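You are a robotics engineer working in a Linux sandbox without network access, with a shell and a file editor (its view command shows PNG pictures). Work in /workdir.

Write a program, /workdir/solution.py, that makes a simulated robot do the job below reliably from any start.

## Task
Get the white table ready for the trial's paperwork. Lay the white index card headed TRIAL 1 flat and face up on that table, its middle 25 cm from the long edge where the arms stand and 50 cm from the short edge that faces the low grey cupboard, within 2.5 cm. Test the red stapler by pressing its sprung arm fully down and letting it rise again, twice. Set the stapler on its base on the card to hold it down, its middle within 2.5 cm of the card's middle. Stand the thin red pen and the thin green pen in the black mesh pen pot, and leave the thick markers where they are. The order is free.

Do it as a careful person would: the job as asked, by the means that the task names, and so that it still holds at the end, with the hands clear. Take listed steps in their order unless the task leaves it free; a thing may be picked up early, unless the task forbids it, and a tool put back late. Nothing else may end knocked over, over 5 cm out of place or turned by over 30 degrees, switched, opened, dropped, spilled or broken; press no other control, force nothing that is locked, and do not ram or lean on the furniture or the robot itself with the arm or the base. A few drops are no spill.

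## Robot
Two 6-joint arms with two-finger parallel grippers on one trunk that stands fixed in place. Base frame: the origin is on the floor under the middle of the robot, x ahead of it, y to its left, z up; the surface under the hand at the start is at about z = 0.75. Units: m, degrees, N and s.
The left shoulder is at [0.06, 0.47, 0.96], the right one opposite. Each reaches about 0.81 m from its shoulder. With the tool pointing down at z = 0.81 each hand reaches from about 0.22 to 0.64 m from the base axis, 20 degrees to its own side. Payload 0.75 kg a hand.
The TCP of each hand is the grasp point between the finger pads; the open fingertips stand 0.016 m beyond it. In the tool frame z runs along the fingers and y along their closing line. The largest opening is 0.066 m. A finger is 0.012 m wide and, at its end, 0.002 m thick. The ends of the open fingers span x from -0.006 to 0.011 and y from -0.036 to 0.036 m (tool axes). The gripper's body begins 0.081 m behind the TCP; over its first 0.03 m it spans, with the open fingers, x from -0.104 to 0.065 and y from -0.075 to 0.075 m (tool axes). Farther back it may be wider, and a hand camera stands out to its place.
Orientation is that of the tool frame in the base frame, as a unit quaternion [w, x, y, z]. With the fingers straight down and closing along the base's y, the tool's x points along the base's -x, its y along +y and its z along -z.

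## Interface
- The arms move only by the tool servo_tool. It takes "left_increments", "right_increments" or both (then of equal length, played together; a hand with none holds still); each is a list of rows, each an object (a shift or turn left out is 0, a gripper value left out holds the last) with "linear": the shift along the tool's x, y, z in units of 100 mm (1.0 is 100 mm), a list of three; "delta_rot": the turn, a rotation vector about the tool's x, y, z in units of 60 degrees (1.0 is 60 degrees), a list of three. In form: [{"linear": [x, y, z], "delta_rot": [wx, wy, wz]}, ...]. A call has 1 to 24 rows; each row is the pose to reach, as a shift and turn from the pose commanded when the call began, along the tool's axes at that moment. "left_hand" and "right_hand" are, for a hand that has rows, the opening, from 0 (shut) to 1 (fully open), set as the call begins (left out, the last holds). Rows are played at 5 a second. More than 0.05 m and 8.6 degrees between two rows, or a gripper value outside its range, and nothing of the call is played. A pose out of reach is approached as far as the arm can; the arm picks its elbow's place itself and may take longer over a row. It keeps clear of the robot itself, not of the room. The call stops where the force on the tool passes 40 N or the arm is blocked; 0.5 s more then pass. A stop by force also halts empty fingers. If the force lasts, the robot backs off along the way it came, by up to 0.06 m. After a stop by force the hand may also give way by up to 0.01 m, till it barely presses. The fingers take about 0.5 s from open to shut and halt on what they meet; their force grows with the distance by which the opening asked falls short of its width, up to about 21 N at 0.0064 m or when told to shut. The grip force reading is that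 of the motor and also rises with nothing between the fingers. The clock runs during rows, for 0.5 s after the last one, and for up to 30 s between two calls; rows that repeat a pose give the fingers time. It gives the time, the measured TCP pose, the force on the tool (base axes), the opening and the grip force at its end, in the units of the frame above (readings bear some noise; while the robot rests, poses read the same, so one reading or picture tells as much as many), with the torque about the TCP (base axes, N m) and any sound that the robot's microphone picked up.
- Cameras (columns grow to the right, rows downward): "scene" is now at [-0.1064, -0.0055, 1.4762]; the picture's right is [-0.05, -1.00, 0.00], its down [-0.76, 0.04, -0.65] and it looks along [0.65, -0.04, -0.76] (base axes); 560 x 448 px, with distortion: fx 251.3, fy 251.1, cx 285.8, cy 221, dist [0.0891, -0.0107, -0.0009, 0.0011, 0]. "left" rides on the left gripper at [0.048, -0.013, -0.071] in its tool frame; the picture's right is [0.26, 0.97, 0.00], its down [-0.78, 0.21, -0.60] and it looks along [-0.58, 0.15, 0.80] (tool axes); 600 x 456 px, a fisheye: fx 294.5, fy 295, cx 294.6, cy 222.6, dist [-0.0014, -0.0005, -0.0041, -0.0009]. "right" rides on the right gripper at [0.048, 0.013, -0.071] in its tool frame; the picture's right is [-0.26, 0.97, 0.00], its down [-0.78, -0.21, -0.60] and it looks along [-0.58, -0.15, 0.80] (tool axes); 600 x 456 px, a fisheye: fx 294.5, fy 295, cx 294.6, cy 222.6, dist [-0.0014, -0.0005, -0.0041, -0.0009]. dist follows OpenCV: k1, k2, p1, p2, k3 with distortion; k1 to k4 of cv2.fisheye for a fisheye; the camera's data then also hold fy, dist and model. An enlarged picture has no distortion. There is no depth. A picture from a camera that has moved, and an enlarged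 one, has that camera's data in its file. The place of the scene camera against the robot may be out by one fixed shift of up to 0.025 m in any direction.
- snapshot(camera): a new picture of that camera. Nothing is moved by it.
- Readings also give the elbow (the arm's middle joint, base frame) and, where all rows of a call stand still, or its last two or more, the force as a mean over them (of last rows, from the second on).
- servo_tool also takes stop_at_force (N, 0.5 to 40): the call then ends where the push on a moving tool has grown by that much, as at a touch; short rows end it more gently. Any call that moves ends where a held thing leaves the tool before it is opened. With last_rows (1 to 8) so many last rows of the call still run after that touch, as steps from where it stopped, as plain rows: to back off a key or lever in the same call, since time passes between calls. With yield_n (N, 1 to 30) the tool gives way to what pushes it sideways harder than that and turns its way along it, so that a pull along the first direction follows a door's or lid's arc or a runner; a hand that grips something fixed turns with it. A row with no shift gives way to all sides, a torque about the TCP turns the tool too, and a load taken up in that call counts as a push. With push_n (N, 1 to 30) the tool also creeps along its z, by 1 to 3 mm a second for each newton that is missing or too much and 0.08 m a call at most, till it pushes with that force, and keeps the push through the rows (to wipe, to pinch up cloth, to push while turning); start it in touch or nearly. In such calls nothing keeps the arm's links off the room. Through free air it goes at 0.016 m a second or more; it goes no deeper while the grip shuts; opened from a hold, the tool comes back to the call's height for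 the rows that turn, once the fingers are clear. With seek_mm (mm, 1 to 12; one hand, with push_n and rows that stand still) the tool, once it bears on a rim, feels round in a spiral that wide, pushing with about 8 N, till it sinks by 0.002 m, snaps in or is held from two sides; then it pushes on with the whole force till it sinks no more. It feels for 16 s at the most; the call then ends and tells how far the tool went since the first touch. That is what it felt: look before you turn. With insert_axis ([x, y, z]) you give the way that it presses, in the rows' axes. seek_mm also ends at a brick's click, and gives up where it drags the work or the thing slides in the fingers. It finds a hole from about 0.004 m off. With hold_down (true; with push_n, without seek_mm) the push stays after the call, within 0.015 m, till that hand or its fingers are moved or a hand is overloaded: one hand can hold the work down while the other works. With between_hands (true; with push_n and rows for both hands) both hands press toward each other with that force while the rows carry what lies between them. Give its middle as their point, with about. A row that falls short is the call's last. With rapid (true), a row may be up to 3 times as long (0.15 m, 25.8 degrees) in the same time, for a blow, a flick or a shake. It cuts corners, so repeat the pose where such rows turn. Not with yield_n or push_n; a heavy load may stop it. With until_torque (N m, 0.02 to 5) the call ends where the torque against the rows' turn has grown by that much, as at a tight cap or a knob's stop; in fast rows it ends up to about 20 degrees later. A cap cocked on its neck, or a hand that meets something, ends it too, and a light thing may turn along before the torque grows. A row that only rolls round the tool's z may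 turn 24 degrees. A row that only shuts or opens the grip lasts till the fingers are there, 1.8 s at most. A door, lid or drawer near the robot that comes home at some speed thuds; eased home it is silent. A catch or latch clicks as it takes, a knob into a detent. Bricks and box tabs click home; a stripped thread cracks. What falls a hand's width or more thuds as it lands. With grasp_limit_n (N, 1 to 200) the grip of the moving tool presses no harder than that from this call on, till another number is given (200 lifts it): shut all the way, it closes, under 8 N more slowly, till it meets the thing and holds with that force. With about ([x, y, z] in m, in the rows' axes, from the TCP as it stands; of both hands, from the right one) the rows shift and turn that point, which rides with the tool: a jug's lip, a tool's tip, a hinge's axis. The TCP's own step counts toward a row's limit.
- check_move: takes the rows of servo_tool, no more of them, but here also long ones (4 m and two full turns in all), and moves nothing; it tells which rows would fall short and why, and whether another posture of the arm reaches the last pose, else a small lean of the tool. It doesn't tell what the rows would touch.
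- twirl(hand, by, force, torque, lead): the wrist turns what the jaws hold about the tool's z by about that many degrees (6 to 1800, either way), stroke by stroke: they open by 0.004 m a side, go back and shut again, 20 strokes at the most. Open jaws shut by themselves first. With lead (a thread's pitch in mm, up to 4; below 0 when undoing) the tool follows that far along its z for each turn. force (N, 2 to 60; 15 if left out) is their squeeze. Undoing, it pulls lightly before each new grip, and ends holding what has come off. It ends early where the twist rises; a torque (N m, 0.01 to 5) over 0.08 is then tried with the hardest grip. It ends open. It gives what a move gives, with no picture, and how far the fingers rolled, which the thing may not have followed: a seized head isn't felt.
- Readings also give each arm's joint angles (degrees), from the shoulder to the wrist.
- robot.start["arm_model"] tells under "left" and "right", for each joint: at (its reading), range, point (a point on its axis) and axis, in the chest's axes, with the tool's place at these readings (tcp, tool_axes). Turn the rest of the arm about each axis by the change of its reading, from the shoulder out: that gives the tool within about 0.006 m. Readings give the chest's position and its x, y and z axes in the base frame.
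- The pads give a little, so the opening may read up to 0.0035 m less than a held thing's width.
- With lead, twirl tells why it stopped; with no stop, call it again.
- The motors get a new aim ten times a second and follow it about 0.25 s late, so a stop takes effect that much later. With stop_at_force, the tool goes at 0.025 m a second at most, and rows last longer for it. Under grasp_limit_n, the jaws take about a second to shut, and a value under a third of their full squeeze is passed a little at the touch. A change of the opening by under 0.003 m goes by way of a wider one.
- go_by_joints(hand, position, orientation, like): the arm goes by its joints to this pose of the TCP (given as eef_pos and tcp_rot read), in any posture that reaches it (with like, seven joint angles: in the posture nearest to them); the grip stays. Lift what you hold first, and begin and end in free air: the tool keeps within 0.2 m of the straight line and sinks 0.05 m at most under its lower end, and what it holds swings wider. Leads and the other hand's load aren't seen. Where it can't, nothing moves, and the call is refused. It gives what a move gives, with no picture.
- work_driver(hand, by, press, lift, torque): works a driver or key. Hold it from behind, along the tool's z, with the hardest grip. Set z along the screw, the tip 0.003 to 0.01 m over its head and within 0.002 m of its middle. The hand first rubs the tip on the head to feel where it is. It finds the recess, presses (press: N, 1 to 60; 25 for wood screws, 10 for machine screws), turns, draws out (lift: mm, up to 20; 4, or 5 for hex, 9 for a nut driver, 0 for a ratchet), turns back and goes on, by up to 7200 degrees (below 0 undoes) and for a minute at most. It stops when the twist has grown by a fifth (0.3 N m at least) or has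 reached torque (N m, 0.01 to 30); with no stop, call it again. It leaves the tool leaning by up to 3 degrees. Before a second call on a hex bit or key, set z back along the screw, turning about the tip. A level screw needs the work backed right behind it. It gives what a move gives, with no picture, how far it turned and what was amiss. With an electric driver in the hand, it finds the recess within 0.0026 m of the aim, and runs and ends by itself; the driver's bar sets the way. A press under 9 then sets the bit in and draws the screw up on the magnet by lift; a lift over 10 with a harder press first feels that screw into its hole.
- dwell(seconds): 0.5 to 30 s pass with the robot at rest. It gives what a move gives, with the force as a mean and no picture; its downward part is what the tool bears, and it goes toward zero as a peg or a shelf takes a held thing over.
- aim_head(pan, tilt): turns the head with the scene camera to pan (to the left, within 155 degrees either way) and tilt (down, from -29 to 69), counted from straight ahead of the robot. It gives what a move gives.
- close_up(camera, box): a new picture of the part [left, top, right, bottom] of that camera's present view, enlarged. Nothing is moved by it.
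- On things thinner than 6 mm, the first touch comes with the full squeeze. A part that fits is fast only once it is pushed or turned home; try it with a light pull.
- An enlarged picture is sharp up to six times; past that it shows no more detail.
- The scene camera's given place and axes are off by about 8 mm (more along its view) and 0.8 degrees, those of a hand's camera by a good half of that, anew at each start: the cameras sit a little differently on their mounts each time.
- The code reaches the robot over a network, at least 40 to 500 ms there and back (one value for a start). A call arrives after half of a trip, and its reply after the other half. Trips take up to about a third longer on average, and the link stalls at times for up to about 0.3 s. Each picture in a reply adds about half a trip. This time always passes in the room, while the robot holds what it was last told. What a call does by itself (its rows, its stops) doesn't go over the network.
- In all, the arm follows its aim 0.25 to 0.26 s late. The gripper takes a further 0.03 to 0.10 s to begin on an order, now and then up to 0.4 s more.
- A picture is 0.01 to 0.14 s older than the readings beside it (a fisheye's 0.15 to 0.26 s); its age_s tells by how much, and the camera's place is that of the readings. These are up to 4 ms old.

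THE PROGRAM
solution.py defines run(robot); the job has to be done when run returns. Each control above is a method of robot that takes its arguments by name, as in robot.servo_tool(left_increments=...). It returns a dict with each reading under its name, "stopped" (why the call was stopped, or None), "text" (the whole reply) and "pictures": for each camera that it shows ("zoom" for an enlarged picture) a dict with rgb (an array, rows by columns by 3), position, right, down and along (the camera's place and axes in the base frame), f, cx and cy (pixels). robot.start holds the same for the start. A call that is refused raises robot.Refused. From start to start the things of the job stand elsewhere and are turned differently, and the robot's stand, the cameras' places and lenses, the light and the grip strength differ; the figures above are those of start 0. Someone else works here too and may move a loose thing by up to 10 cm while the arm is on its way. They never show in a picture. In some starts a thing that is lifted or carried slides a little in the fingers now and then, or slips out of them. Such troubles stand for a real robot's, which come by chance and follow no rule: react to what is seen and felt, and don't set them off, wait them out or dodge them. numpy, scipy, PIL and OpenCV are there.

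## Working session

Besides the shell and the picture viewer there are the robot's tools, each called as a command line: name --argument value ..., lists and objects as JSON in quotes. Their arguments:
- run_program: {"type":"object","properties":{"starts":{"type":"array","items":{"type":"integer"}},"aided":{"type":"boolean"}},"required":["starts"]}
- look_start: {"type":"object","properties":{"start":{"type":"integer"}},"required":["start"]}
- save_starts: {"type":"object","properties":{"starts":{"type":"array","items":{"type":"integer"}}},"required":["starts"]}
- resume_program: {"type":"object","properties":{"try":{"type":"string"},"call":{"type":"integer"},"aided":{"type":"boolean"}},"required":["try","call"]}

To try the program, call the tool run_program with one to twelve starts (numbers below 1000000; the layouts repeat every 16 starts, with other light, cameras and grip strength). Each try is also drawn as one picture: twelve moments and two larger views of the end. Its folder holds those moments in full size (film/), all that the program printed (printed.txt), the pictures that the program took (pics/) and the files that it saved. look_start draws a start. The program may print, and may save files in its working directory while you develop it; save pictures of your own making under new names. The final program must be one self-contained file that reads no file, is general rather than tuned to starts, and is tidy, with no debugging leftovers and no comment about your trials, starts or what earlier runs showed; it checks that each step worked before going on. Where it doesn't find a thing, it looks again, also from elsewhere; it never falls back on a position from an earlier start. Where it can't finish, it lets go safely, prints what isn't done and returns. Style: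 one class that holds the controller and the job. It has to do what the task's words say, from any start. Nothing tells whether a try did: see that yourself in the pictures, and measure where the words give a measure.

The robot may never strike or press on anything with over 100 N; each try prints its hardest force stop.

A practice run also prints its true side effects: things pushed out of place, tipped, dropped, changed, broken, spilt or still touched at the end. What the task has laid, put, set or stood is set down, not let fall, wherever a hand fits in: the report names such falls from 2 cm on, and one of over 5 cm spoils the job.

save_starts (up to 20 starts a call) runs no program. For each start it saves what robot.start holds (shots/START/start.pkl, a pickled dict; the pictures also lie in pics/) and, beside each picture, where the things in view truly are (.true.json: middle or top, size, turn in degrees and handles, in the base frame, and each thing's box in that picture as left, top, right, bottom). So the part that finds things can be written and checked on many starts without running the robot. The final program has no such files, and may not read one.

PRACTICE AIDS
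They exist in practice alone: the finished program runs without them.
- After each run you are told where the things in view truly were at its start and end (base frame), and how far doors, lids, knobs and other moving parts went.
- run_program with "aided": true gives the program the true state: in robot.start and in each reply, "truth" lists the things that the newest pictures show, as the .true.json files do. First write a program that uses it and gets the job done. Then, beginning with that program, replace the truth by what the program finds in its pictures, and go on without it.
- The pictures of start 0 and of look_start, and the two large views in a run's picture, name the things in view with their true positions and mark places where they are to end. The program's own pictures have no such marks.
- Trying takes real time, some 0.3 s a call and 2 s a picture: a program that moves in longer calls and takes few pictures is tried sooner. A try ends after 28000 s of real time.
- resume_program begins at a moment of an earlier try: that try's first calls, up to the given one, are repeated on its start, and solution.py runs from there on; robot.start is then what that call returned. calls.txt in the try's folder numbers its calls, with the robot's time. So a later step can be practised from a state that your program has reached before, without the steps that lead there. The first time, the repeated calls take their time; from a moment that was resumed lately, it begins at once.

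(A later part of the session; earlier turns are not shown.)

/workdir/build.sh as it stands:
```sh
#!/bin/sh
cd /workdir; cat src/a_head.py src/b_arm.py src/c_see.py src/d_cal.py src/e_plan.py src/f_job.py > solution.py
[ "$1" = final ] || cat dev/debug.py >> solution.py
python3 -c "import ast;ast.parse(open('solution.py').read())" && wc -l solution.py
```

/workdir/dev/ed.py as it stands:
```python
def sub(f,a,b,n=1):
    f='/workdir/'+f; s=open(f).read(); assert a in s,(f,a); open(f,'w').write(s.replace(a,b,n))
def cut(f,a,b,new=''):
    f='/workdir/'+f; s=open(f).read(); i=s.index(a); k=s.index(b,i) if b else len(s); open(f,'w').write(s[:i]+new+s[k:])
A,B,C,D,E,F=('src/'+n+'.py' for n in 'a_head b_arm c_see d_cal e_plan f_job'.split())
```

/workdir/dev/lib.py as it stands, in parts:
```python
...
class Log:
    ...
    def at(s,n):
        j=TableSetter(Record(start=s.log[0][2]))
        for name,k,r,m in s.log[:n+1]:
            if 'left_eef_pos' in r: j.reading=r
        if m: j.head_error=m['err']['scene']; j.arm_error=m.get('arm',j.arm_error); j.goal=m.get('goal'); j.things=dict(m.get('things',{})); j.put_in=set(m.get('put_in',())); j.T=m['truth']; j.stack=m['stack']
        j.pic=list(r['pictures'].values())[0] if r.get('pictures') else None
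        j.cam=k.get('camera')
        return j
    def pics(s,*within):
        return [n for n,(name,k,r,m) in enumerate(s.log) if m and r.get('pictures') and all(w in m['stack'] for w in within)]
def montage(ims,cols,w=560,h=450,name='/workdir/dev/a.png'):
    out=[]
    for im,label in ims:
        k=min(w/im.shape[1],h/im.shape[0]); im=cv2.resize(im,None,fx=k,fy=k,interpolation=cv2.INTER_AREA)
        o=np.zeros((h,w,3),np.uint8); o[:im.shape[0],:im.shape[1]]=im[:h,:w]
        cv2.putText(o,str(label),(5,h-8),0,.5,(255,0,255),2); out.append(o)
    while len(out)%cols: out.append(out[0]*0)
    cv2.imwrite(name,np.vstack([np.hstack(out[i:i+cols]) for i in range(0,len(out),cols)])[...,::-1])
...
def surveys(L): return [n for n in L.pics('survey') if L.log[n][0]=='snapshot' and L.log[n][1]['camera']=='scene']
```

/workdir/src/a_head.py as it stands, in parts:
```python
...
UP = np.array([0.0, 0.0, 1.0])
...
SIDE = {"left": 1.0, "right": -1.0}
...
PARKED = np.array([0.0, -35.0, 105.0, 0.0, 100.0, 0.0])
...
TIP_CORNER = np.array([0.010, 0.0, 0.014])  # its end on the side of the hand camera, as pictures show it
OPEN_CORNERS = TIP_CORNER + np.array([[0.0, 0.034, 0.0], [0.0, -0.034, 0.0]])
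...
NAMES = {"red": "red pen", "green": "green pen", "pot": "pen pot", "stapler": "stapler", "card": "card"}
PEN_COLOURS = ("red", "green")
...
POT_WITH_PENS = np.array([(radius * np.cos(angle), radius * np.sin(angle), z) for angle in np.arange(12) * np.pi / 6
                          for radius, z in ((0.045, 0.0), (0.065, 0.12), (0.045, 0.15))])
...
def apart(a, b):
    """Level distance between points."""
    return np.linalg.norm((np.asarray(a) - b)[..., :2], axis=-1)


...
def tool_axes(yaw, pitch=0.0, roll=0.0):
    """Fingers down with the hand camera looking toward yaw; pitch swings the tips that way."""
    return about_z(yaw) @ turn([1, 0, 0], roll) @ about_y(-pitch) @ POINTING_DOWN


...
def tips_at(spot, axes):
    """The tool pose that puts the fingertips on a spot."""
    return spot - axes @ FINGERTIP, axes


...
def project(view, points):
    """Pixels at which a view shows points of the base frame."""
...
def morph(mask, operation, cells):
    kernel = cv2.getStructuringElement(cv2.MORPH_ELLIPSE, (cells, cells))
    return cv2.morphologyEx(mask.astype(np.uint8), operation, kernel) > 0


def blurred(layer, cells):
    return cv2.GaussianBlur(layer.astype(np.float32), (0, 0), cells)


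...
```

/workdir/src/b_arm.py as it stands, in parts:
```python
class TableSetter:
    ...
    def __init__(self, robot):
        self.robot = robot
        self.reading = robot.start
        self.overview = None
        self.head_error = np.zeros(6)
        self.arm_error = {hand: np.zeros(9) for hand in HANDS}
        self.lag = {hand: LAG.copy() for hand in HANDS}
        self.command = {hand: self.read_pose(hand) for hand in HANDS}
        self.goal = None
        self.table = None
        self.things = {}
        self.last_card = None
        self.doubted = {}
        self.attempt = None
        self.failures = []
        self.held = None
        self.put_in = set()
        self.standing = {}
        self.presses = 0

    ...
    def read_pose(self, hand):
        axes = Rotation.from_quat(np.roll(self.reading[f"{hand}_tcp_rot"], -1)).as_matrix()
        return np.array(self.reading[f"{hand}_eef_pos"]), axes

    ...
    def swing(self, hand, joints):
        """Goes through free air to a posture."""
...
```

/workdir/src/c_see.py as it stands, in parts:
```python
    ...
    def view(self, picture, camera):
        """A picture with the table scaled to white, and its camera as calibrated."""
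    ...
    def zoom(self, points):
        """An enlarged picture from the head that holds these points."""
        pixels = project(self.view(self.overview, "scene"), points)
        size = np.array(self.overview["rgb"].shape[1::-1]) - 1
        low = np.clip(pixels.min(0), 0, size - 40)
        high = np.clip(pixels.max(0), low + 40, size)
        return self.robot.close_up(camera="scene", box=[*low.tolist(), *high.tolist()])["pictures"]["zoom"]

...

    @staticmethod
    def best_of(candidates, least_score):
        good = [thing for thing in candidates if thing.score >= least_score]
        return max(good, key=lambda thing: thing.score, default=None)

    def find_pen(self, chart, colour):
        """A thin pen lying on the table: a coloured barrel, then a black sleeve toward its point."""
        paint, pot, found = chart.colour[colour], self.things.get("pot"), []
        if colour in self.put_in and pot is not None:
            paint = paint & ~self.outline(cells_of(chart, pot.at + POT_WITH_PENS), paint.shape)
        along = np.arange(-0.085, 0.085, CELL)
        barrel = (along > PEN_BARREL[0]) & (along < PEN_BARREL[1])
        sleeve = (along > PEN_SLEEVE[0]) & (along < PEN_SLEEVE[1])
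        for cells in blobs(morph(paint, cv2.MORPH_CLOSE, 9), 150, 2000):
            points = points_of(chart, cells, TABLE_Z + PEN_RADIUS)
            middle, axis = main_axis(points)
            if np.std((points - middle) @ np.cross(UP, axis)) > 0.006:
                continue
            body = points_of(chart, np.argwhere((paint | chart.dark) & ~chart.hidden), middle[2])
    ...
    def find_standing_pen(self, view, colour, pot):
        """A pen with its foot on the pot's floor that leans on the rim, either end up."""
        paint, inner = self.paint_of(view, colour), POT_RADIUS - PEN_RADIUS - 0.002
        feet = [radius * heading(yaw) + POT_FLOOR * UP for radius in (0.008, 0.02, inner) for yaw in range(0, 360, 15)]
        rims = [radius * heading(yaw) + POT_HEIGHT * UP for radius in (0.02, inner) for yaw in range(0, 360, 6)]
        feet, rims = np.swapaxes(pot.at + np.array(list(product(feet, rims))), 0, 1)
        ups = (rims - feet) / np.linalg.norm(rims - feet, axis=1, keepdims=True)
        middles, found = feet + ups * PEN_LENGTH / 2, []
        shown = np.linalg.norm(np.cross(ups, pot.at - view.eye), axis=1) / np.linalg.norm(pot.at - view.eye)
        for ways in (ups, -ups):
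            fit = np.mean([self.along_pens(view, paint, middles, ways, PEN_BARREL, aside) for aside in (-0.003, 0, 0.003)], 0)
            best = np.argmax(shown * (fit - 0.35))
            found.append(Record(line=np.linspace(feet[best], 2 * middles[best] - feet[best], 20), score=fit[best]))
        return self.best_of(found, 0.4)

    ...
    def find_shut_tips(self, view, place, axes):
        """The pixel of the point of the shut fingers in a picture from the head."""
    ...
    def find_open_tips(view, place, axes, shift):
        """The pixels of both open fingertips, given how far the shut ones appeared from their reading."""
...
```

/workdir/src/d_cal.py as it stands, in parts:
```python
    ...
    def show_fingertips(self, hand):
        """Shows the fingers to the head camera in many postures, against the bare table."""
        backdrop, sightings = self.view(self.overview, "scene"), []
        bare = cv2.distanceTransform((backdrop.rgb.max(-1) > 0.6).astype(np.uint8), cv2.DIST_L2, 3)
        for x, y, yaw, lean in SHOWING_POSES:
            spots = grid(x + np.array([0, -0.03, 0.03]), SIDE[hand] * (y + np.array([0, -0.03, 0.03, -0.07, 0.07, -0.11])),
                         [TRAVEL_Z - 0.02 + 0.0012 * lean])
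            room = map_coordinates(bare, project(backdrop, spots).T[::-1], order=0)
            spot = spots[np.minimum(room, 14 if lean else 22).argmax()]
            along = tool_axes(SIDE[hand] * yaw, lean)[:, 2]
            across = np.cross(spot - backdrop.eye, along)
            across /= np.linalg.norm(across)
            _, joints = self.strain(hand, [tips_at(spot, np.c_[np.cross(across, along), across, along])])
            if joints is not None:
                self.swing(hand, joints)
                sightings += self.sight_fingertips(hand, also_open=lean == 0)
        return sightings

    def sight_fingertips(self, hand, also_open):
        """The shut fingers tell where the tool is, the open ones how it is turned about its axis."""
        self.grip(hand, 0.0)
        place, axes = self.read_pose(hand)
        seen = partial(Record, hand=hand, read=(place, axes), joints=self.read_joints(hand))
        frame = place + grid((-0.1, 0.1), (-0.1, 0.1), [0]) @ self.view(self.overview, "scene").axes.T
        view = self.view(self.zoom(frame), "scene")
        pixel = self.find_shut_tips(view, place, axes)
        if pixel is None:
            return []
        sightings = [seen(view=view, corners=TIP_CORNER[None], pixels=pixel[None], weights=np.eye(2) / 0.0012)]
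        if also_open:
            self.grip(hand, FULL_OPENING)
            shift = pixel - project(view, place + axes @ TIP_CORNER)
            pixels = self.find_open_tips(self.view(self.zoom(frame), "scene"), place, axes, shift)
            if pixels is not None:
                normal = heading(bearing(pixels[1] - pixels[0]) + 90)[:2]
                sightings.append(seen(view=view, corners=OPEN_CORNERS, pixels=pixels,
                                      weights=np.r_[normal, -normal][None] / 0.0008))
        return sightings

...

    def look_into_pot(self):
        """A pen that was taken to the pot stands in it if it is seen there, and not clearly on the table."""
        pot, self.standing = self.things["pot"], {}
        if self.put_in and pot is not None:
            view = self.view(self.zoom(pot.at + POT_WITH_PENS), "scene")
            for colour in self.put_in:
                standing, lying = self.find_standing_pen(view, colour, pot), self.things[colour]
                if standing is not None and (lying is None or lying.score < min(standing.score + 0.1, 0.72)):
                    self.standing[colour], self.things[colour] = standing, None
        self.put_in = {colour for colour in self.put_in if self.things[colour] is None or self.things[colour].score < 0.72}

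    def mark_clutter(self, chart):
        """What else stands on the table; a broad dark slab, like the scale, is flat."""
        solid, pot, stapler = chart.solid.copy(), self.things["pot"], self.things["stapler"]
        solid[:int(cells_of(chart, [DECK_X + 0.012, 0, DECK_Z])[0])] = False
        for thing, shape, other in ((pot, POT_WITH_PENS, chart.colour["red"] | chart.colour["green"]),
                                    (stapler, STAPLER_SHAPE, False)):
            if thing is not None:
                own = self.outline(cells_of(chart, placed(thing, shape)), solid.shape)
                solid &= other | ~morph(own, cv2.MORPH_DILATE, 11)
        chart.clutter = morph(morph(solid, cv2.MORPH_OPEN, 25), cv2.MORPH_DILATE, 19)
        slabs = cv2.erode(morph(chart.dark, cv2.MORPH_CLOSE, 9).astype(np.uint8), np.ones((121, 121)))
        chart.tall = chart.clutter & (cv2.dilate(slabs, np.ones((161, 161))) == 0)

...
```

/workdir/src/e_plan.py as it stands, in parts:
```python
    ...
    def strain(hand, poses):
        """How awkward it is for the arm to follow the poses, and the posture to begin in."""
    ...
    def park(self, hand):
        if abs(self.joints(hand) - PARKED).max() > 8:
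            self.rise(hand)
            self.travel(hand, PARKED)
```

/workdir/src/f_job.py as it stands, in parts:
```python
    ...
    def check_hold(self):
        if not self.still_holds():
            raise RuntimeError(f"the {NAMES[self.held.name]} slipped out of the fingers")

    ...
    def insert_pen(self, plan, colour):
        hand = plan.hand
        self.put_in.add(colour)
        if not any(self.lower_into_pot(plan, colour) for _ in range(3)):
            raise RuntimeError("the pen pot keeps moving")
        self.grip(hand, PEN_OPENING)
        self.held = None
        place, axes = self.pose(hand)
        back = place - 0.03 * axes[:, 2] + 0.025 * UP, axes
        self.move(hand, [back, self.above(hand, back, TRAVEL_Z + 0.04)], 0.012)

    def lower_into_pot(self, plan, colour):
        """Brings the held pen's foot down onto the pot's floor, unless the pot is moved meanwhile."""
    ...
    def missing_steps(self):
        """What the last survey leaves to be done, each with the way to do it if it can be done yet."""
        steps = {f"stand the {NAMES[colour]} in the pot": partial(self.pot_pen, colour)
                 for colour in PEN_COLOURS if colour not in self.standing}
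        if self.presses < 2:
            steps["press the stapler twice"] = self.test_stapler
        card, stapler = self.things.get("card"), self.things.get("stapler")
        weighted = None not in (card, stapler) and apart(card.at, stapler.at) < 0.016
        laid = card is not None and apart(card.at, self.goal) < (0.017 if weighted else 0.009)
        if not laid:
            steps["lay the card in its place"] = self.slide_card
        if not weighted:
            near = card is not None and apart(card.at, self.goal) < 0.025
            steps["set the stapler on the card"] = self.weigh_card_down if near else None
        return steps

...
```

run_program --starts '[16,17,18,19,20,21,22,23]' --aided true

```text
start 16: the program ran to its end; ended at 371 s after 288 calls; force stops 0; side effects: none; picture: runs/013_start16/film.png
truly, at the start (base frame, m): trial card middle [0.268, 0.23, 0.751], turned 90.0 degrees; work table top [0.43, 0.31, 0.75], turned 0.0 degrees; stapler arm middle [0.517, -0.121, 0.791], turned to -0.0 degrees (shut 0.0, open 9.0); stapler middle [0.516, -0.121, 0.766], turned 0.0 degrees; pen middle [0.523, 0.147, 0.755], turned -104.0 degrees; pen pot middle [0.412, 0.42, 0.799], turned 66.0 degrees; pen middle [0.286, -0.001, 0.755], turned -71.0 degrees
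truly, at the end (base frame, m): trial card middle [0.418, -0.001, 0.751], turned 87.0 degrees; work table top [0.43, 0.31, 0.75], turned 0.0 degrees; stapler arm middle [0.417, 0.004, 0.793], turned to -0.0 degrees (shut 0.0, open 9.0); stapler middle [0.416, 0.004, 0.768], turned -4.0 degrees; pen middle [0.416, 0.422, 0.813], turned -135.0 degrees; pen pot middle [0.412, 0.42, 0.799], turned 66.0 degrees; pen middle [0.395, 0.443, 0.824], turned 138.0 degrees; kitchen scale tare button middle [0.494, -0.425, 0.769], slid to -0.0 (shut 0.0, open 0.002)
truly, parts that move: stapler arm turns from 0 (shut) to 9 (open) degrees: -0 at the start, -0 to 9 on the way, -0 at the end; kitchen scale tare button slides from 0 (shut) to 2 (open) mm: -0 at the start, -0 to -0 on the way, -0 at the end
Looking again: the fingers missed the green pen

start 17: the program ran to its end; ended at 381 s after 271 calls; force stops 0; side effects: none; picture: runs/013_start17/film.png
truly, at the start (base frame, m): trial card middle [0.271, 0.349, 0.751], turned 90.0 degrees; work table top [0.48, 0.36, 0.75], turned 0.0 degrees; stapler arm middle [0.573, -0.077, 0.791], turned to -0.0 degrees (shut 0.0, open 9.0); stapler middle [0.572, -0.077, 0.766], turned 0.0 degrees; pen middle [0.61, 0.138, 0.755], turned 127.0 degrees; pen pot middle [0.612, 0.358, 0.799], turned 31.0 degrees; pen middle [0.32, 0.014, 0.755], turned 60.0 degrees
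truly, at the end (base frame, m): trial card middle [0.471, 0.048, 0.751], turned 90.0 degrees; work table top [0.48, 0.36, 0.75], turned 0.0 degrees; stapler arm middle [0.471, 0.047, 0.793], turned to -0.0 degrees (shut 0.0, open 9.0); stapler middle [0.47, 0.047, 0.768], turned 20.0 degrees; pen middle [0.597, 0.367, 0.818], turned 154.0 degrees; pen pot middle [0.612, 0.358, 0.799], turned 31.0 degrees; pen middle [0.61, 0.369, 0.814], turned 152.0 degrees
truly, parts that move: stapler arm turns from 0 (shut) to 9 (open) degrees: -0 at the start, -0 to 9 on the way, -0 at the end; kitchen scale tare button slides from 0 (shut) to 2 (open) mm: -0 at the start, -0 to -0 on the way, -0 at the end
Looking again: the stapler is not seen where it was

start 18: the program ran to its end; ended at 102 s after 74 calls; force stops 0; side effects: none; picture: runs/013_start18/film.png
truly, at the start (base frame, m): trial card middle [0.3, 0.178, 0.751], turned 90.0 degrees; work table top [0.38, 0.31, 0.75], turned 0.0 degrees; stapler arm middle [0.53, -0.043, 0.791], turned to -0.0 degrees (shut 0.0, open 9.0); stapler middle [0.529, -0.043, 0.766], turned 0.0 degrees; pen middle [0.461, 0.202, 0.755], turned 26.0 degrees; pen pot middle [0.42, 0.368, 0.799], turned 148.0 degrees; pen middle [0.302, -0.235, 0.755], turned 56.0 degrees; block middle [0.543, 0.517, 0.802], turned 0.0 degrees
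truly, at the end (base frame, m): trial card middle [0.3, 0.178, 0.751], turned 90.0 degrees; work table top [0.38, 0.31, 0.75], turned 0.0 degrees; stapler arm middle [0.53, -0.043, 0.791], turned to -0.0 degrees (shut 0.0, open 9.0); stapler middle [0.529, -0.043, 0.766], turned 0.0 degrees; pen middle [0.461, 0.202, 0.755], turned 26.0 degrees; pen pot middle [0.42, 0.368, 0.799], turned 148.0 degrees; pen middle [0.302, -0.235, 0.755], turned 56.0 degrees; kitchen scale tare button middle [0.444, -0.425, 0.769], slid to -0.0 (shut 0.0, open 0.002); block middle [0.382, 0.69, 0.803], turned 1.0 degrees; block middle [0.543, 0.517, 0.802], turned 0.0 degrees
truly, parts that move: stapler arm turns from 0 (shut) to 9 (open) degrees: -0 at the start, -0 to -0 on the way, -0 at the end; kitchen scale tare button slides from 0 (shut) to 2 (open) mm: -0 at the start, -0 to -0 on the way, -0 at the end
Not found: 'pot'
Not found: 'pot'
Not found: 'pot'
Not found: 'pot'
Not found: 'pot'
Not found: 'pot'
Not found: 'pot'
Not found: 'pot'
Not found: 'pot'
Not found: 'pot'
Not found: 'pot'
Not found: 'pot'
Not found: 'pot'
Not found: 'pot'
Not found: 'pot'
Not found: 'pot'
Not found: 'pot'
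Not found: 'pot'
Not found: 'pot'
Not found: 'pot'
Not found: 'pot'
Not found: 'pot'
Not found: 'pot'
Not found: 'pot'
Not found: 'pot'
Not found: 'pot'
Not found: 'pot'
Not found: 'pot'
Not found: 'pot'
Not found: 'pot'
Not found: 'pot'
Not found: 'pot'
Not found: 'pot'
Not found: 'pot'
Not found: 'pot'
Not found: 'pot'
Not done: stand the red pen in the pot
Not done: stand the green pen in the pot
Not done: press the stapler twice
Not done: lay the card in its place
Not done: set the stapler on the card

start 19: the program ran to its end; ended at 394 s after 288 calls; force stops 0; side effects: none; picture: runs/013_start19/film.png
truly, at the start (base frame, m): trial card middle [0.28, 0.14, 0.751], turned 90.0 degrees; work table top [0.43, 0.31, 0.75], turned 0.0 degrees; stapler arm middle [0.503, -0.214, 0.791], turned to -0.0 degrees (shut 0.0, open 9.0); stapler middle [0.502, -0.214, 0.766], turned 0.0 degrees; pen middle [0.396, 0.205, 0.755], turned 128.0 degrees; pen pot middle [0.572, 0.154, 0.799], turned 61.0 degrees; pen middle [0.293, -0.284, 0.755], turned -128.0 degrees; kitchen scale tare button middle [0.494, -0.425, 0.769], slid to -0.0 (shut 0.0, open 0.002); kitchen scale middle [0.58, -0.37, 0.759], turned -90.0 degrees
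truly, at the end (base frame, m): trial card middle [0.412, 0.004, 0.751], turned 86.0 degrees; work table top [0.43, 0.31, 0.75], turned 0.0 degrees; stapler arm middle [0.415, 0.006, 0.793], turned to -0.0 degrees (shut 0.0, open 9.0); stapler middle [0.414, 0.006, 0.768], turned -4.0 degrees; pen middle [0.549, 0.156, 0.822], turned -20.0 degrees; pen pot middle [0.572, 0.154, 0.799], turned 61.0 degrees; pen middle [0.564, 0.135, 0.821], turned 47.0 degrees; block middle [0.432, 0.622, 0.803], turned 1.0 degrees; kitchen scale tare button middle [0.494, -0.425, 0.769], slid to -0.0 (shut 0.0, open 0.002)
truly, parts that move: stapler arm turns from 0 (shut) to 9 (open) degrees: -0 at the start, -0 to 9 on the way, -0 at the end; kitchen scale tare button slides from 0 (shut) to 2 (open) mm: -0 at the start, -0 to -0 on the way, -0 at the end
Looking again: the fingers missed the red pen

start 20: the program ran to its end; ended at 487 s after 346 calls; force stops 0; side effects: none; picture: runs/013_start20/film.png
truly, at the start (base frame, m): trial card middle [0.237, 0.07, 0.751], turned 90.0 degrees; work table top [0.43, 0.31, 0.75], turned 0.0 degrees; stapler arm middle [0.505, -0.095, 0.791], turned to -0.0 degrees (shut 0.0, open 9.0); stapler middle [0.504, -0.095, 0.766], turned 0.0 degrees; pen middle [0.526, 0.249, 0.755], turned -175.0 degrees; pen pot middle [0.56, 0.154, 0.799], turned -1.0 degrees; pen middle [0.357, -0.154, 0.755], turned 54.0 degrees
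truly, at the end (base frame, m): trial card middle [0.422, 0.001, 0.751], turned 90.0 degrees; work table top [0.43, 0.31, 0.75], turned 0.0 degrees; stapler arm middle [0.418, 0.001, 0.793], turned to -0.0 degrees (shut 0.0, open 9.0); stapler middle [0.417, 0.001, 0.768], turned 0.0 degrees; pen middle [0.558, 0.131, 0.822], turned -86.0 degrees; pen pot middle [0.56, 0.154, 0.799], turned -1.0 degrees; pen middle [0.55, 0.174, 0.821], turned 128.0 degrees; block middle [0.432, 0.627, 0.803], turned 1.0 degrees
truly, parts that move: stapler arm turns from 0 (shut) to 9 (open) degrees: -0 at the start, -0 to 9 on the way, -0 at the end; kitchen scale tare button slides from 0 (shut) to 2 (open) mm: -0 at the start, -0 to -0 on the way, -0 at the end
Looking again: the fingers missed the green pen

start 21: the program ran to its end; ended at 495 s after 344 calls; force stops 0; side effects: none; picture: runs/013_start21/film.png
truly, at the start (base frame, m): trial card middle [0.334, 0.101, 0.751], turned 90.0 degrees; work table top [0.43, 0.31, 0.75], turned 0.0 degrees; stapler arm middle [0.631, -0.137, 0.791], turned to -0.0 degrees (shut 0.0, open 9.0); stapler middle [0.63, -0.137, 0.766], turned 0.0 degrees; pen middle [0.616, 0.185, 0.755], turned 156.0 degrees; pen pot middle [0.619, 0.292, 0.799], turned 134.0 degrees; pen middle [0.233, -0.117, 0.755], turned 79.0 degrees; kitchen scale tare button middle [0.494, -0.425, 0.769], slid to -0.0 (shut 0.0, open 0.002)
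truly, at the end (base frame, m): trial card middle [0.417, 0.003, 0.751], turned 91.0 degrees; work table top [0.43, 0.31, 0.75], turned 0.0 degrees; stapler arm middle [0.413, 0.006, 0.793], turned to -0.0 degrees (shut 0.0, open 9.0); stapler middle [0.411, 0.006, 0.768], turned 0.0 degrees; pen middle [0.622, 0.284, 0.812], turned -40.0 degrees; pen pot middle [0.619, 0.292, 0.799], turned 134.0 degrees; pen middle [0.638, 0.284, 0.82], turned -42.0 degrees; block middle [0.432, 0.609, 0.803], turned 1.0 degrees; kitchen scale tare button middle [0.494, -0.425, 0.769], slid to -0.0 (shut 0.0, open 0.002)
truly, parts that move: stapler arm turns from 0 (shut) to 9 (open) degrees: -0 at the start, -0 to 9 on the way, -0 at the end; kitchen scale tare button slides from 0 (shut) to 2 (open) mm: -0 at the start, -0 to -0 on the way, -0 at the end
Looking again: the fingers missed the red pen
Not found: the green pen is nowhere to be seen
Not found: the green pen is nowhere to be seen
Not done: stand the green pen in the pot

start 22: the program ran to its end; ended at 293 s after 232 calls; force stops 0; side effects: none; picture: runs/013_start22/film.png
truly, at the start (base frame, m): trial card middle [0.259, 0.16, 0.751], turned 90.0 degrees; work table top [0.43, 0.31, 0.75], turned 0.0 degrees; stapler arm middle [0.457, -0.145, 0.791], turned to -0.0 degrees (shut 0.0, open 9.0); stapler middle [0.456, -0.145, 0.766], turned 0.0 degrees; pen middle [0.566, 0.124, 0.755], turned 108.0 degrees; pen pot middle [0.581, 0.403, 0.799], turned 116.0 degrees; pen middle [0.306, -0.019, 0.755], turned 64.0 degrees
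truly, at the end (base frame, m): trial card middle [0.411, 0.001, 0.751], turned 87.0 degrees; work table top [0.43, 0.31, 0.75], turned 0.0 degrees; stapler arm middle [0.41, 0.005, 0.793], turned to -0.0 degrees (shut 0.0, open 9.0); stapler middle [0.408, 0.005, 0.768], turned -3.0 degrees; pen middle [0.569, 0.381, 0.823], turned -112.0 degrees; pen pot middle [0.581, 0.403, 0.799], turned 116.0 degrees; pen middle [0.589, 0.402, 0.825], turned 91.0 degrees; kitchen scale tare button middle [0.494, -0.425, 0.769], slid to -0.0 (shut 0.0, open 0.002); block middle [0.432, 0.698, 0.803], turned 1.0 degrees
truly, parts that move: stapler arm turns from 0 (shut) to 9 (open) degrees: -0 at the start, -0 to 9 on the way, -0 at the end; kitchen scale tare button slides from 0 (shut) to 2 (open) mm: -0 at the start, -0 to -0 on the way, -0 at the end

start 23: the program ran to its end; ended at 87 s after 74 calls; force stops 0; side effects: none; picture: runs/013_start23/film.png
truly, at the start (base frame, m): trial card middle [0.26, 0.218, 0.751], turned 90.0 degrees; work table top [0.48, 0.31, 0.75], turned 0.0 degrees; stapler arm middle [0.433, -0.112, 0.791], turned to -0.0 degrees (shut 0.0, open 9.0); stapler middle [0.432, -0.112, 0.766], turned 0.0 degrees; pen middle [0.4, 0.25, 0.755], turned -46.0 degrees; pen pot middle [0.401, 0.385, 0.799], turned 17.0 degrees; pen middle [0.281, -0.258, 0.755], turned 32.0 degrees; block middle [0.569, 0.485, 0.802], turned 0.0 degrees
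truly, at the end (base frame, m): trial card middle [0.26, 0.218, 0.751], turned 90.0 degrees; work table top [0.48, 0.31, 0.75], turned 0.0 degrees; stapler arm middle [0.433, -0.112, 0.791], turned to -0.0 degrees (shut 0.0, open 9.0); stapler middle [0.432, -0.112, 0.766], turned 0.0 degrees; pen middle [0.4, 0.25, 0.755], turned -46.0 degrees; pen pot middle [0.401, 0.385, 0.799], turned 17.0 degrees; pen middle [0.281, -0.258, 0.755], turned 32.0 degrees; block middle [0.408, 0.657, 0.803], turned 1.0 degrees
truly, parts that move: stapler arm turns from 0 (shut) to 9 (open) degrees: -0 at the start, -0 to -0 on the way, -0 at the end; kitchen scale tare button slides from 0 (shut) to 2 (open) mm: -0 at the start, -0 to -0 on the way, -0 at the end
Not found: 'pot'
Not found: 'pot'
Not found: 'pot'
Not found: 'pot'
Not found: 'pot'
Not found: 'pot'
Not found: 'pot'
Not found: 'pot'
Not found: 'pot'
Not found: 'pot'
Not found: 'pot'
Not found: 'pot'
Not found: 'pot'
Not found: 'pot'
Not found: 'pot'
Not found: 'pot'
Not found: 'pot'
Not found: 'pot'
Not found: 'pot'
Not found: 'pot'
Not found: 'pot'
Not found: 'pot'
Not found: 'pot'
Not found: 'pot'
Not found: 'pot'
Not found: 'pot'
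Not found: 'pot'
Not found: 'pot'
Not found: 'pot'
Not found: 'pot'
Not found: 'pot'
Not found: 'pot'
Not found: 'pot'
Not found: 'pot'
Not found: 'pot'
Not found: 'pot'
Not done: stand the red pen in the pot
Not done: stand the green pen in the pot
Not done: press the stapler twice
Not done: lay the card in its place
Not done: set the stapler on the card
```

```bash
cd /workdir && for s in 16 17 18 19 20 21 22 23; do grep -hE '^   arm|GOALERR' runs/013_start$s/out.txt | tr -d '\n' | sed 's/  */ /g; s/array//g'; echo; done; grep -h '^   res' -A1 runs/013_start{18,23}/out.txt | sed 's/  */ /g' | cut -c1-330; grep -E 'standing_pen' runs/013_start21/out.txt | head -12 | cut -c1-100; python3 - <<'E'
exec(open('/workdir/dev/lib.py').read())
ims=[]
for d in '013_start21 013_start22 013_start20 013_start19 013_start17 013_start16'.split():
    L=Log(d); n=L.pics('survey')[-1]; ims.append((L.at(n).pic['rgb'],f'{d} {n}'))
montage(ims,6,260,330)
E
```

```text
 arm {'left': ([-1. , -0.4, 0.2, 3.3, -1.9, 3.9, -2.1, 1.6, -1.1]), 'right': ([-0.2, 0.1, -0.2, -0.1, -0.5, 0.5, -2.6, 1.1, -0.4])} goal [ 0.42 -0.001 0.75 ] GOALERR [ 0.079 -1.043]
 arm {'left': ([-0.5, -0.2, -0.1, 1.6, 0.2, -2.1, 2.1, -2.4, -0.3]), 'right': ([ 1.3, 0.2, -0.1, -4.3, -1.3, 0.4, -4.5, 2. , -0.2])} goal [0.472 0.047 0.75 ] GOALERR [ 2.053 -2.726]
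 arm {'left': ([-0.4, -0.2, 0.1, 1. , -0.8, -0.6, -4. , 1.4, -1.2]), 'right': ([ 0. , -0.1, 0. , 0.1, 1.8, 12.2, 4.9, 0.2, 0.1])} goal [0.368 0.004 0.75 ] GOALERR [-2.397 4.441]
 arm {'left': ([-1. , 0.1, -0.4, 4.5, -2.4, 4.6, -3.6, 4.2, -0.7]), 'right': ([-1. , -0.1, 0.1, 2. , -1.5, -0.5, -4.2, -0.9, -0.2])} goal [ 0.421 -0.001 0.75 ] GOALERR [ 1.475 -1.141]
 arm {'left': ([-0.5, -0.5, 0.5, 2.2, 2.5, 0.7, 11.4, -2.2, 0.2]), 'right': ([ 0.5, 0.2, -0.3, -2. , -2.3, -1.7, -11.3, -1.6, -1. ])} goal [ 0.418 -0.003 0.75 ] GOALERR [-1.677 -2.64 ]
 arm {'left': ([-0. , -0.2, 0.2, -0.9, 1.6, 3.8, 4.2, -4.6, -0.4]), 'right': ([ 0.5, -0.1, -0.2, -0.8, -2. , -1.8, -6.5, -1.1, -0.9])} goal [0.418 0.001 0.75 ] GOALERR [-2.036 1.047]
 arm {'left': ([-0.2, -0.2, 0.1, 0.2, 0.6, 6.6, -0.1, 0.1, -1.9]), 'right': ([-1.1, 0.2, -0.7, 4.2, 1.5, 0.1, 3.1, -1.3, 0.3])} goal [0.417 0.001 0.75 ] GOALERR [-2.711 1.195]
 arm {'left': ([-0.1, -0.3, 0.3, -0.1, 1.3, 0.8, 2.1, -1.4, -1.4]), 'right': ([ 0.2, -0.2, 0.2, -1. , 1.5, 10.2, 3.3, 1.8, 0.1])} goal [0.468 0.002 0.75 ] GOALERR [-2.111 2.012]
 res [ 0.1 -0.2 -0.4 0. -0.4 0.2 -0.3 -0.4 0.1 -0.9 0.3 0.1 0. 0.6 0.1 -0.2 0.2 0.2 -0. 0.4 0.1 0.1 -0.7 0.3 0.2 -0.5 -0.6 -0.2 0.4 0. 0.1 1.1 0.3 0.2 0.1 -0.6 0.4 -0.3 0.1 -0. -0. -0.6 0.4
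 0.1] 
--
 res [ 0.6 0.3 -0.9 0. -0.2 0.5 -0.2 -0.4 0. -1.2 0.3 -0.2 -0.2 0.7 0.1 -0.4 0.1 0.4 0.4 0.5 0.1 -0.5 -1. 0. 0.8 0.2 0.1 -0.7 -0.8 -0.3 0.3 -0. 0. 1. 0.3 -0. 0.1 0. 0.4 -0.2 0.6 0.1 0.
 -0.5 0.5 0.3] 
> find_standing_pen <chart> red {at=[0.618 0.292 0.75 ] yaw=0.000 score=0.8865512}
< find_standing_pen {score=0.8077319} 0.1s
> find_standing_pen <chart> red {at=[0.619 0.293 0.75 ] yaw=0.000 score=0.84883267}
< find_standing_pen {score=0.8896424} 0.1s
> find_standing_pen <chart> green {at=[0.619 0.293 0.75 ] yaw=0.000 score=0.84883267}
> find_standing_pen <chart> red {at=[0.618 0.292 0.75 ] yaw=0.000 score=0.85657793}
< find_standing_pen {score=0.8710587} 0.1s
> find_standing_pen <chart> green {at=[0.618 0.292 0.75 ] yaw=0.000 score=0.85657793}
> find_standing_pen <chart> red {at=[0.619 0.293 0.75 ] yaw=0.000 score=0.8524198}
< find_standing_pen {score=0.888982} 0.1s
> find_standing_pen <chart> green {at=[0.619 0.293 0.75 ] yaw=0.000 score=0.8524198}
> find_standing_pen <chart> red {at=[0.618 0.292 0.75 ] yaw=0.000 score=0.854655}
```

View /workdir/dev/a.png

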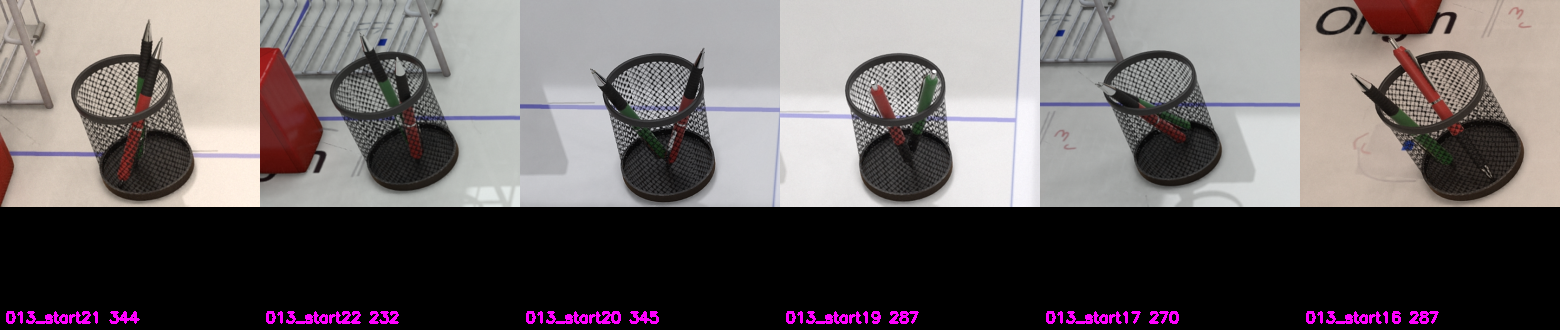

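```bash
cd /workdir && cat > dev/t24.py <<'E'
exec(open('/workdir/dev/lib.py').read())
ims=[]
for d in sys.argv[1:]:
    L=Log(d)
    for n in L.pics('calibrate'):
        if L.log[n-1][0]!='servo_tool': continue
        h='left' if 'left_hand' in L.log[n-1][1] else 'right'
        if L.log[n-1][1][h+'_hand']<.9 or h=='left': continue
        j=L.at(n); s=L.at(n-2); place,axes=s.read_pose(h); v=s.view(s.pic,'scene'); px=s.find_shut_tips(v,place,axes); shift=px-project(v,place+axes@TIP_CORNER)
        v2=j.view(j.pic,'scene'); P=j.find_open_tips(v2,place,axes,shift); im=j.pic['rgb'].copy()
        for u in project(v2,place+OPEN_CORNERS@axes.T)+shift: cv2.circle(im,tuple(map(int,u)),3,(255,255,0),-1)
        if P is not None:
            for u in P: cv2.circle(im,tuple(map(int,u)),3,(0,255,255),-1)
        ims.append((im,f'{d} {n}'))
montage(ims,4,400,330)
E
python3 dev/t24.py 013_start18 013_start23
```

```text
(no output)
```

View /workdir/dev/a.png

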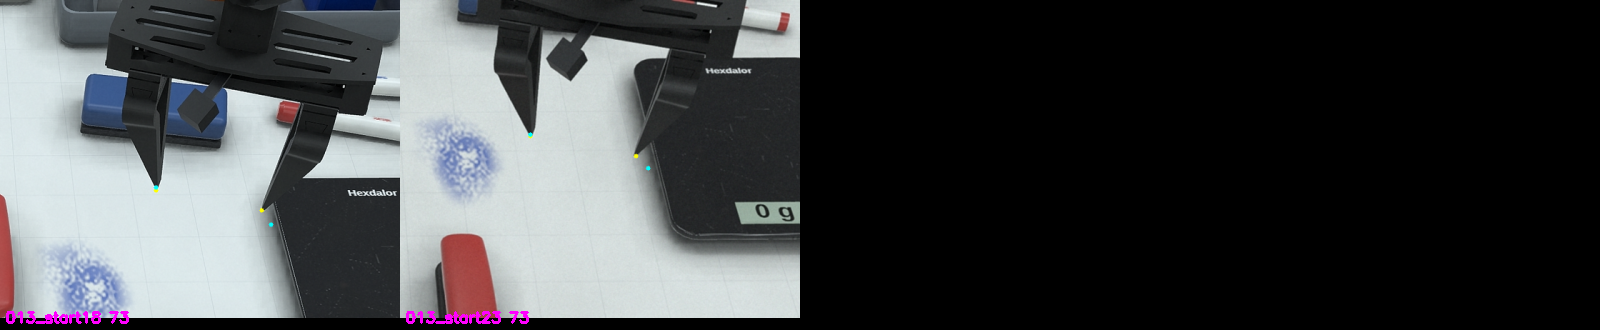

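```bash
cd /workdir && cat > /tmp/e4.py <<'E'
exec(open('/workdir/dev/ed.py').read())
cut(C,'''

    @staticmethod
    def find_open_tips(''',None,'''
    @staticmethod
    def find_open_tips(view, shut_view, place, axes, shift):
        """The pixels of both open fingertips, given how far the shut ones appeared from their reading."""
        dark, behind = (blurred(each.rgb, 1).max(-1) < limit for each, limit in ((view, 0.55), (shut_view, 0.6)))
        pixels, found = np.argwhere(dark & ~morph(behind, cv2.MORPH_DILATE, 3))[:, ::-1], []
        tips = project(view, place + OPEN_CORNERS @ axes.T)
        roots = project(view, place + (OPEN_CORNERS * [1, 1.2, 1] - 0.03 * UP) @ axes.T)
        for tip, root in zip(tips + shift, roots + shift):
            near = pixels[apart(pixels, tip) < 0.16 * apart(*tips)]
            ahead = (near - tip) @ (tip - root) / apart(tip, root)
            if len(near) == 0 or abs(ahead.max()) > 0.1 * apart(*tips):
                return None
            found.append(near[ahead > ahead.max() - 1.5].mean(0))
            if (apart(np.argwhere(behind)[:, ::-1], found[-1]) < 6).any():
                return None
        return np.array(found)
''')
sub(D,'self.find_open_tips(self.view(self.zoom(frame), "scene"), place,','self.find_open_tips(self.view(self.zoom(frame), "scene"), view, place,')
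cut(D,'''            spot = spots[np.minimum(room''','''        return sightings

    def sight_f''','''            along = tool_axes(SIDE[hand] * yaw, lean)[:, 2]
            for spot in spots[np.argsort(-np.minimum(room, 14 if lean else 22), kind="stable")]:
                across = np.cross(spot - backdrop.eye, along)
                across /= np.linalg.norm(across)
                _, joints = self.strain(hand, [tips_at(spot, np.c_[np.cross(across, along), across, along])])
                if joints is not None:
                    self.swing(hand, joints)
                    sightings += self.sight_fingertips(hand, also_open=lean == 0)
                    break
''')
cut(D,'''    def look_into_pot(self):''','''    def mark_clutter''','''    def look_into_pot(self):
        """Of a pen that was let go in the pot little has to show, since the other one may hide it."""
        pot, self.standing = self.things["pot"], {}
        missing = {colour for colour in PEN_COLOURS if self.things[colour] is None or self.things[colour].score < 0.7}
        self.put_in &= missing
        if missing and pot is not None:
            view = self.view(self.zoom(pot.at + POT_WITH_PENS), "scene")
            for colour in missing:
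                pen = self.find_standing_pen(view, colour, pot)
                if pen is not None and (colour in self.put_in or pen.score > 0.6):
                    self.standing[colour], self.things[colour] = pen, None
                    self.put_in.add(colour)

''')
sub(C,'''            best = np.argmax(shown * (fit - 0.35))''','''            best = np.argmax(shown * (fit - min(fit.max() / 2, 0.35)))''')
sub(C,'''        return self.best_of(found, 0.4)''','''        return self.best_of(found, 0.1)''')
sub(F,'''        self.put_in.add(colour)
        if not any(self.lower_into_pot(plan, colour) for _ in range(3)):
            raise RuntimeError("the pen pot keeps moving")
''','''        if not any(self.lower_into_pot(plan, colour) for _ in range(3)):
            raise RuntimeError("the pen pot keeps moving")
        self.check_hold()
        self.put_in.add(colour)
''')
sub(E,'''        if abs(self.joints(hand) - PARKED).max() > 8:''','''        if abs(self.joints(hand) - PARKED)[:3].max() > 10:''')
sub(B,'''        self.things = {}
''','''        self.things = dict.fromkeys(NAMES)
''')
sub(C,'self.things.get("pot")','self.things["pot"]')
sub(F,'self.things.get("card"), self.things.get("stapler")','self.things["card"], self.things["stapler"]')
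E
python3 /tmp/e4.py; cat > dev/t25.py <<'E'
exec(open('/workdir/dev/lib.py').read())
import os
for a in sys.argv[1:]:
  for d in sorted(glob.glob('/workdir/runs/'+a)):
    L=Log(os.path.basename(d)); S=surveys(L); out=[]; last=None
    for n in S:
        if n+4<len(L.log) and L.log[n+4][0]=='close_up' and 'survey' in L.log[n+4][3]['stack']:
            j=L.at(n+4); v=j.view(j.pic,'scene'); key=tuple(j.T[c]['centre'][2]>.79 for c in PEN_COLOURS)
            if key==last: continue
            last=key
            for c in PEN_COLOURS:
                p=j.find_standing_pen(v,c,j.things['pot']); out.append(f"{c[0]}{'+' if j.T[c]['centre'][2]>.79 else '-'}{0 if p is None else p.score:.2f}"+('' if p is None else f"({np.linalg.norm(p.line.mean(0)-j.T[c]['centre'])*1000:.0f})"))
    print(d[-11:],*out)
E
python3 dev/t25.py '013_*' '012_*'; ./build.sh
```

```text
013_start16 r+0.91(5) g-0.00 r+0.87(31) g+0.74(11)
013_start17 r+0.73(7) g-0.00 r+0.79(6) g+0.68(23)
013_start18
013_start19 r+0.86(4) g-0.00 r+0.85(5) g+0.81(4)
013_start20 r+0.64(6) g-0.00 r+0.62(6) g+0.69(8)
013_start21 r+0.81(3) g-0.00 r+0.89(11) g+0.28(15)
013_start22 r+0.83(11) g-0.00 r+0.83(8) g+0.67(17)
013_start23
012_start11 r+0.82(3) g-0.00 r+0.84(3) g+0.90(2)
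012_start12 r+0.92(16) g-0.00 r+0.89(9) g+0.93(13)
012_start13 r+0.83(7) g-0.00 r+0.82(7) g+0.70(2)
012_start14 r+0.82(9) g-0.00 r+0.76(18) g+0.73(26)
012_start15 r+0.86(4) g-0.00 r+0.84(9) g+0.80(32)
/012_start4 r+0.92(9) g-0.00 r+0.90(5) g+0.80(9)
/012_start5 r+0.86(8) g-0.00 r+0.90(8) g+0.82(8)
/012_start8 r+0.83(2) g-0.00 r+0.83(2) g+0.77(22)
/012_start9 r+0.88(8) g-0.00 r+0.74(12) g+0.56(1)
1466 solution.py
```

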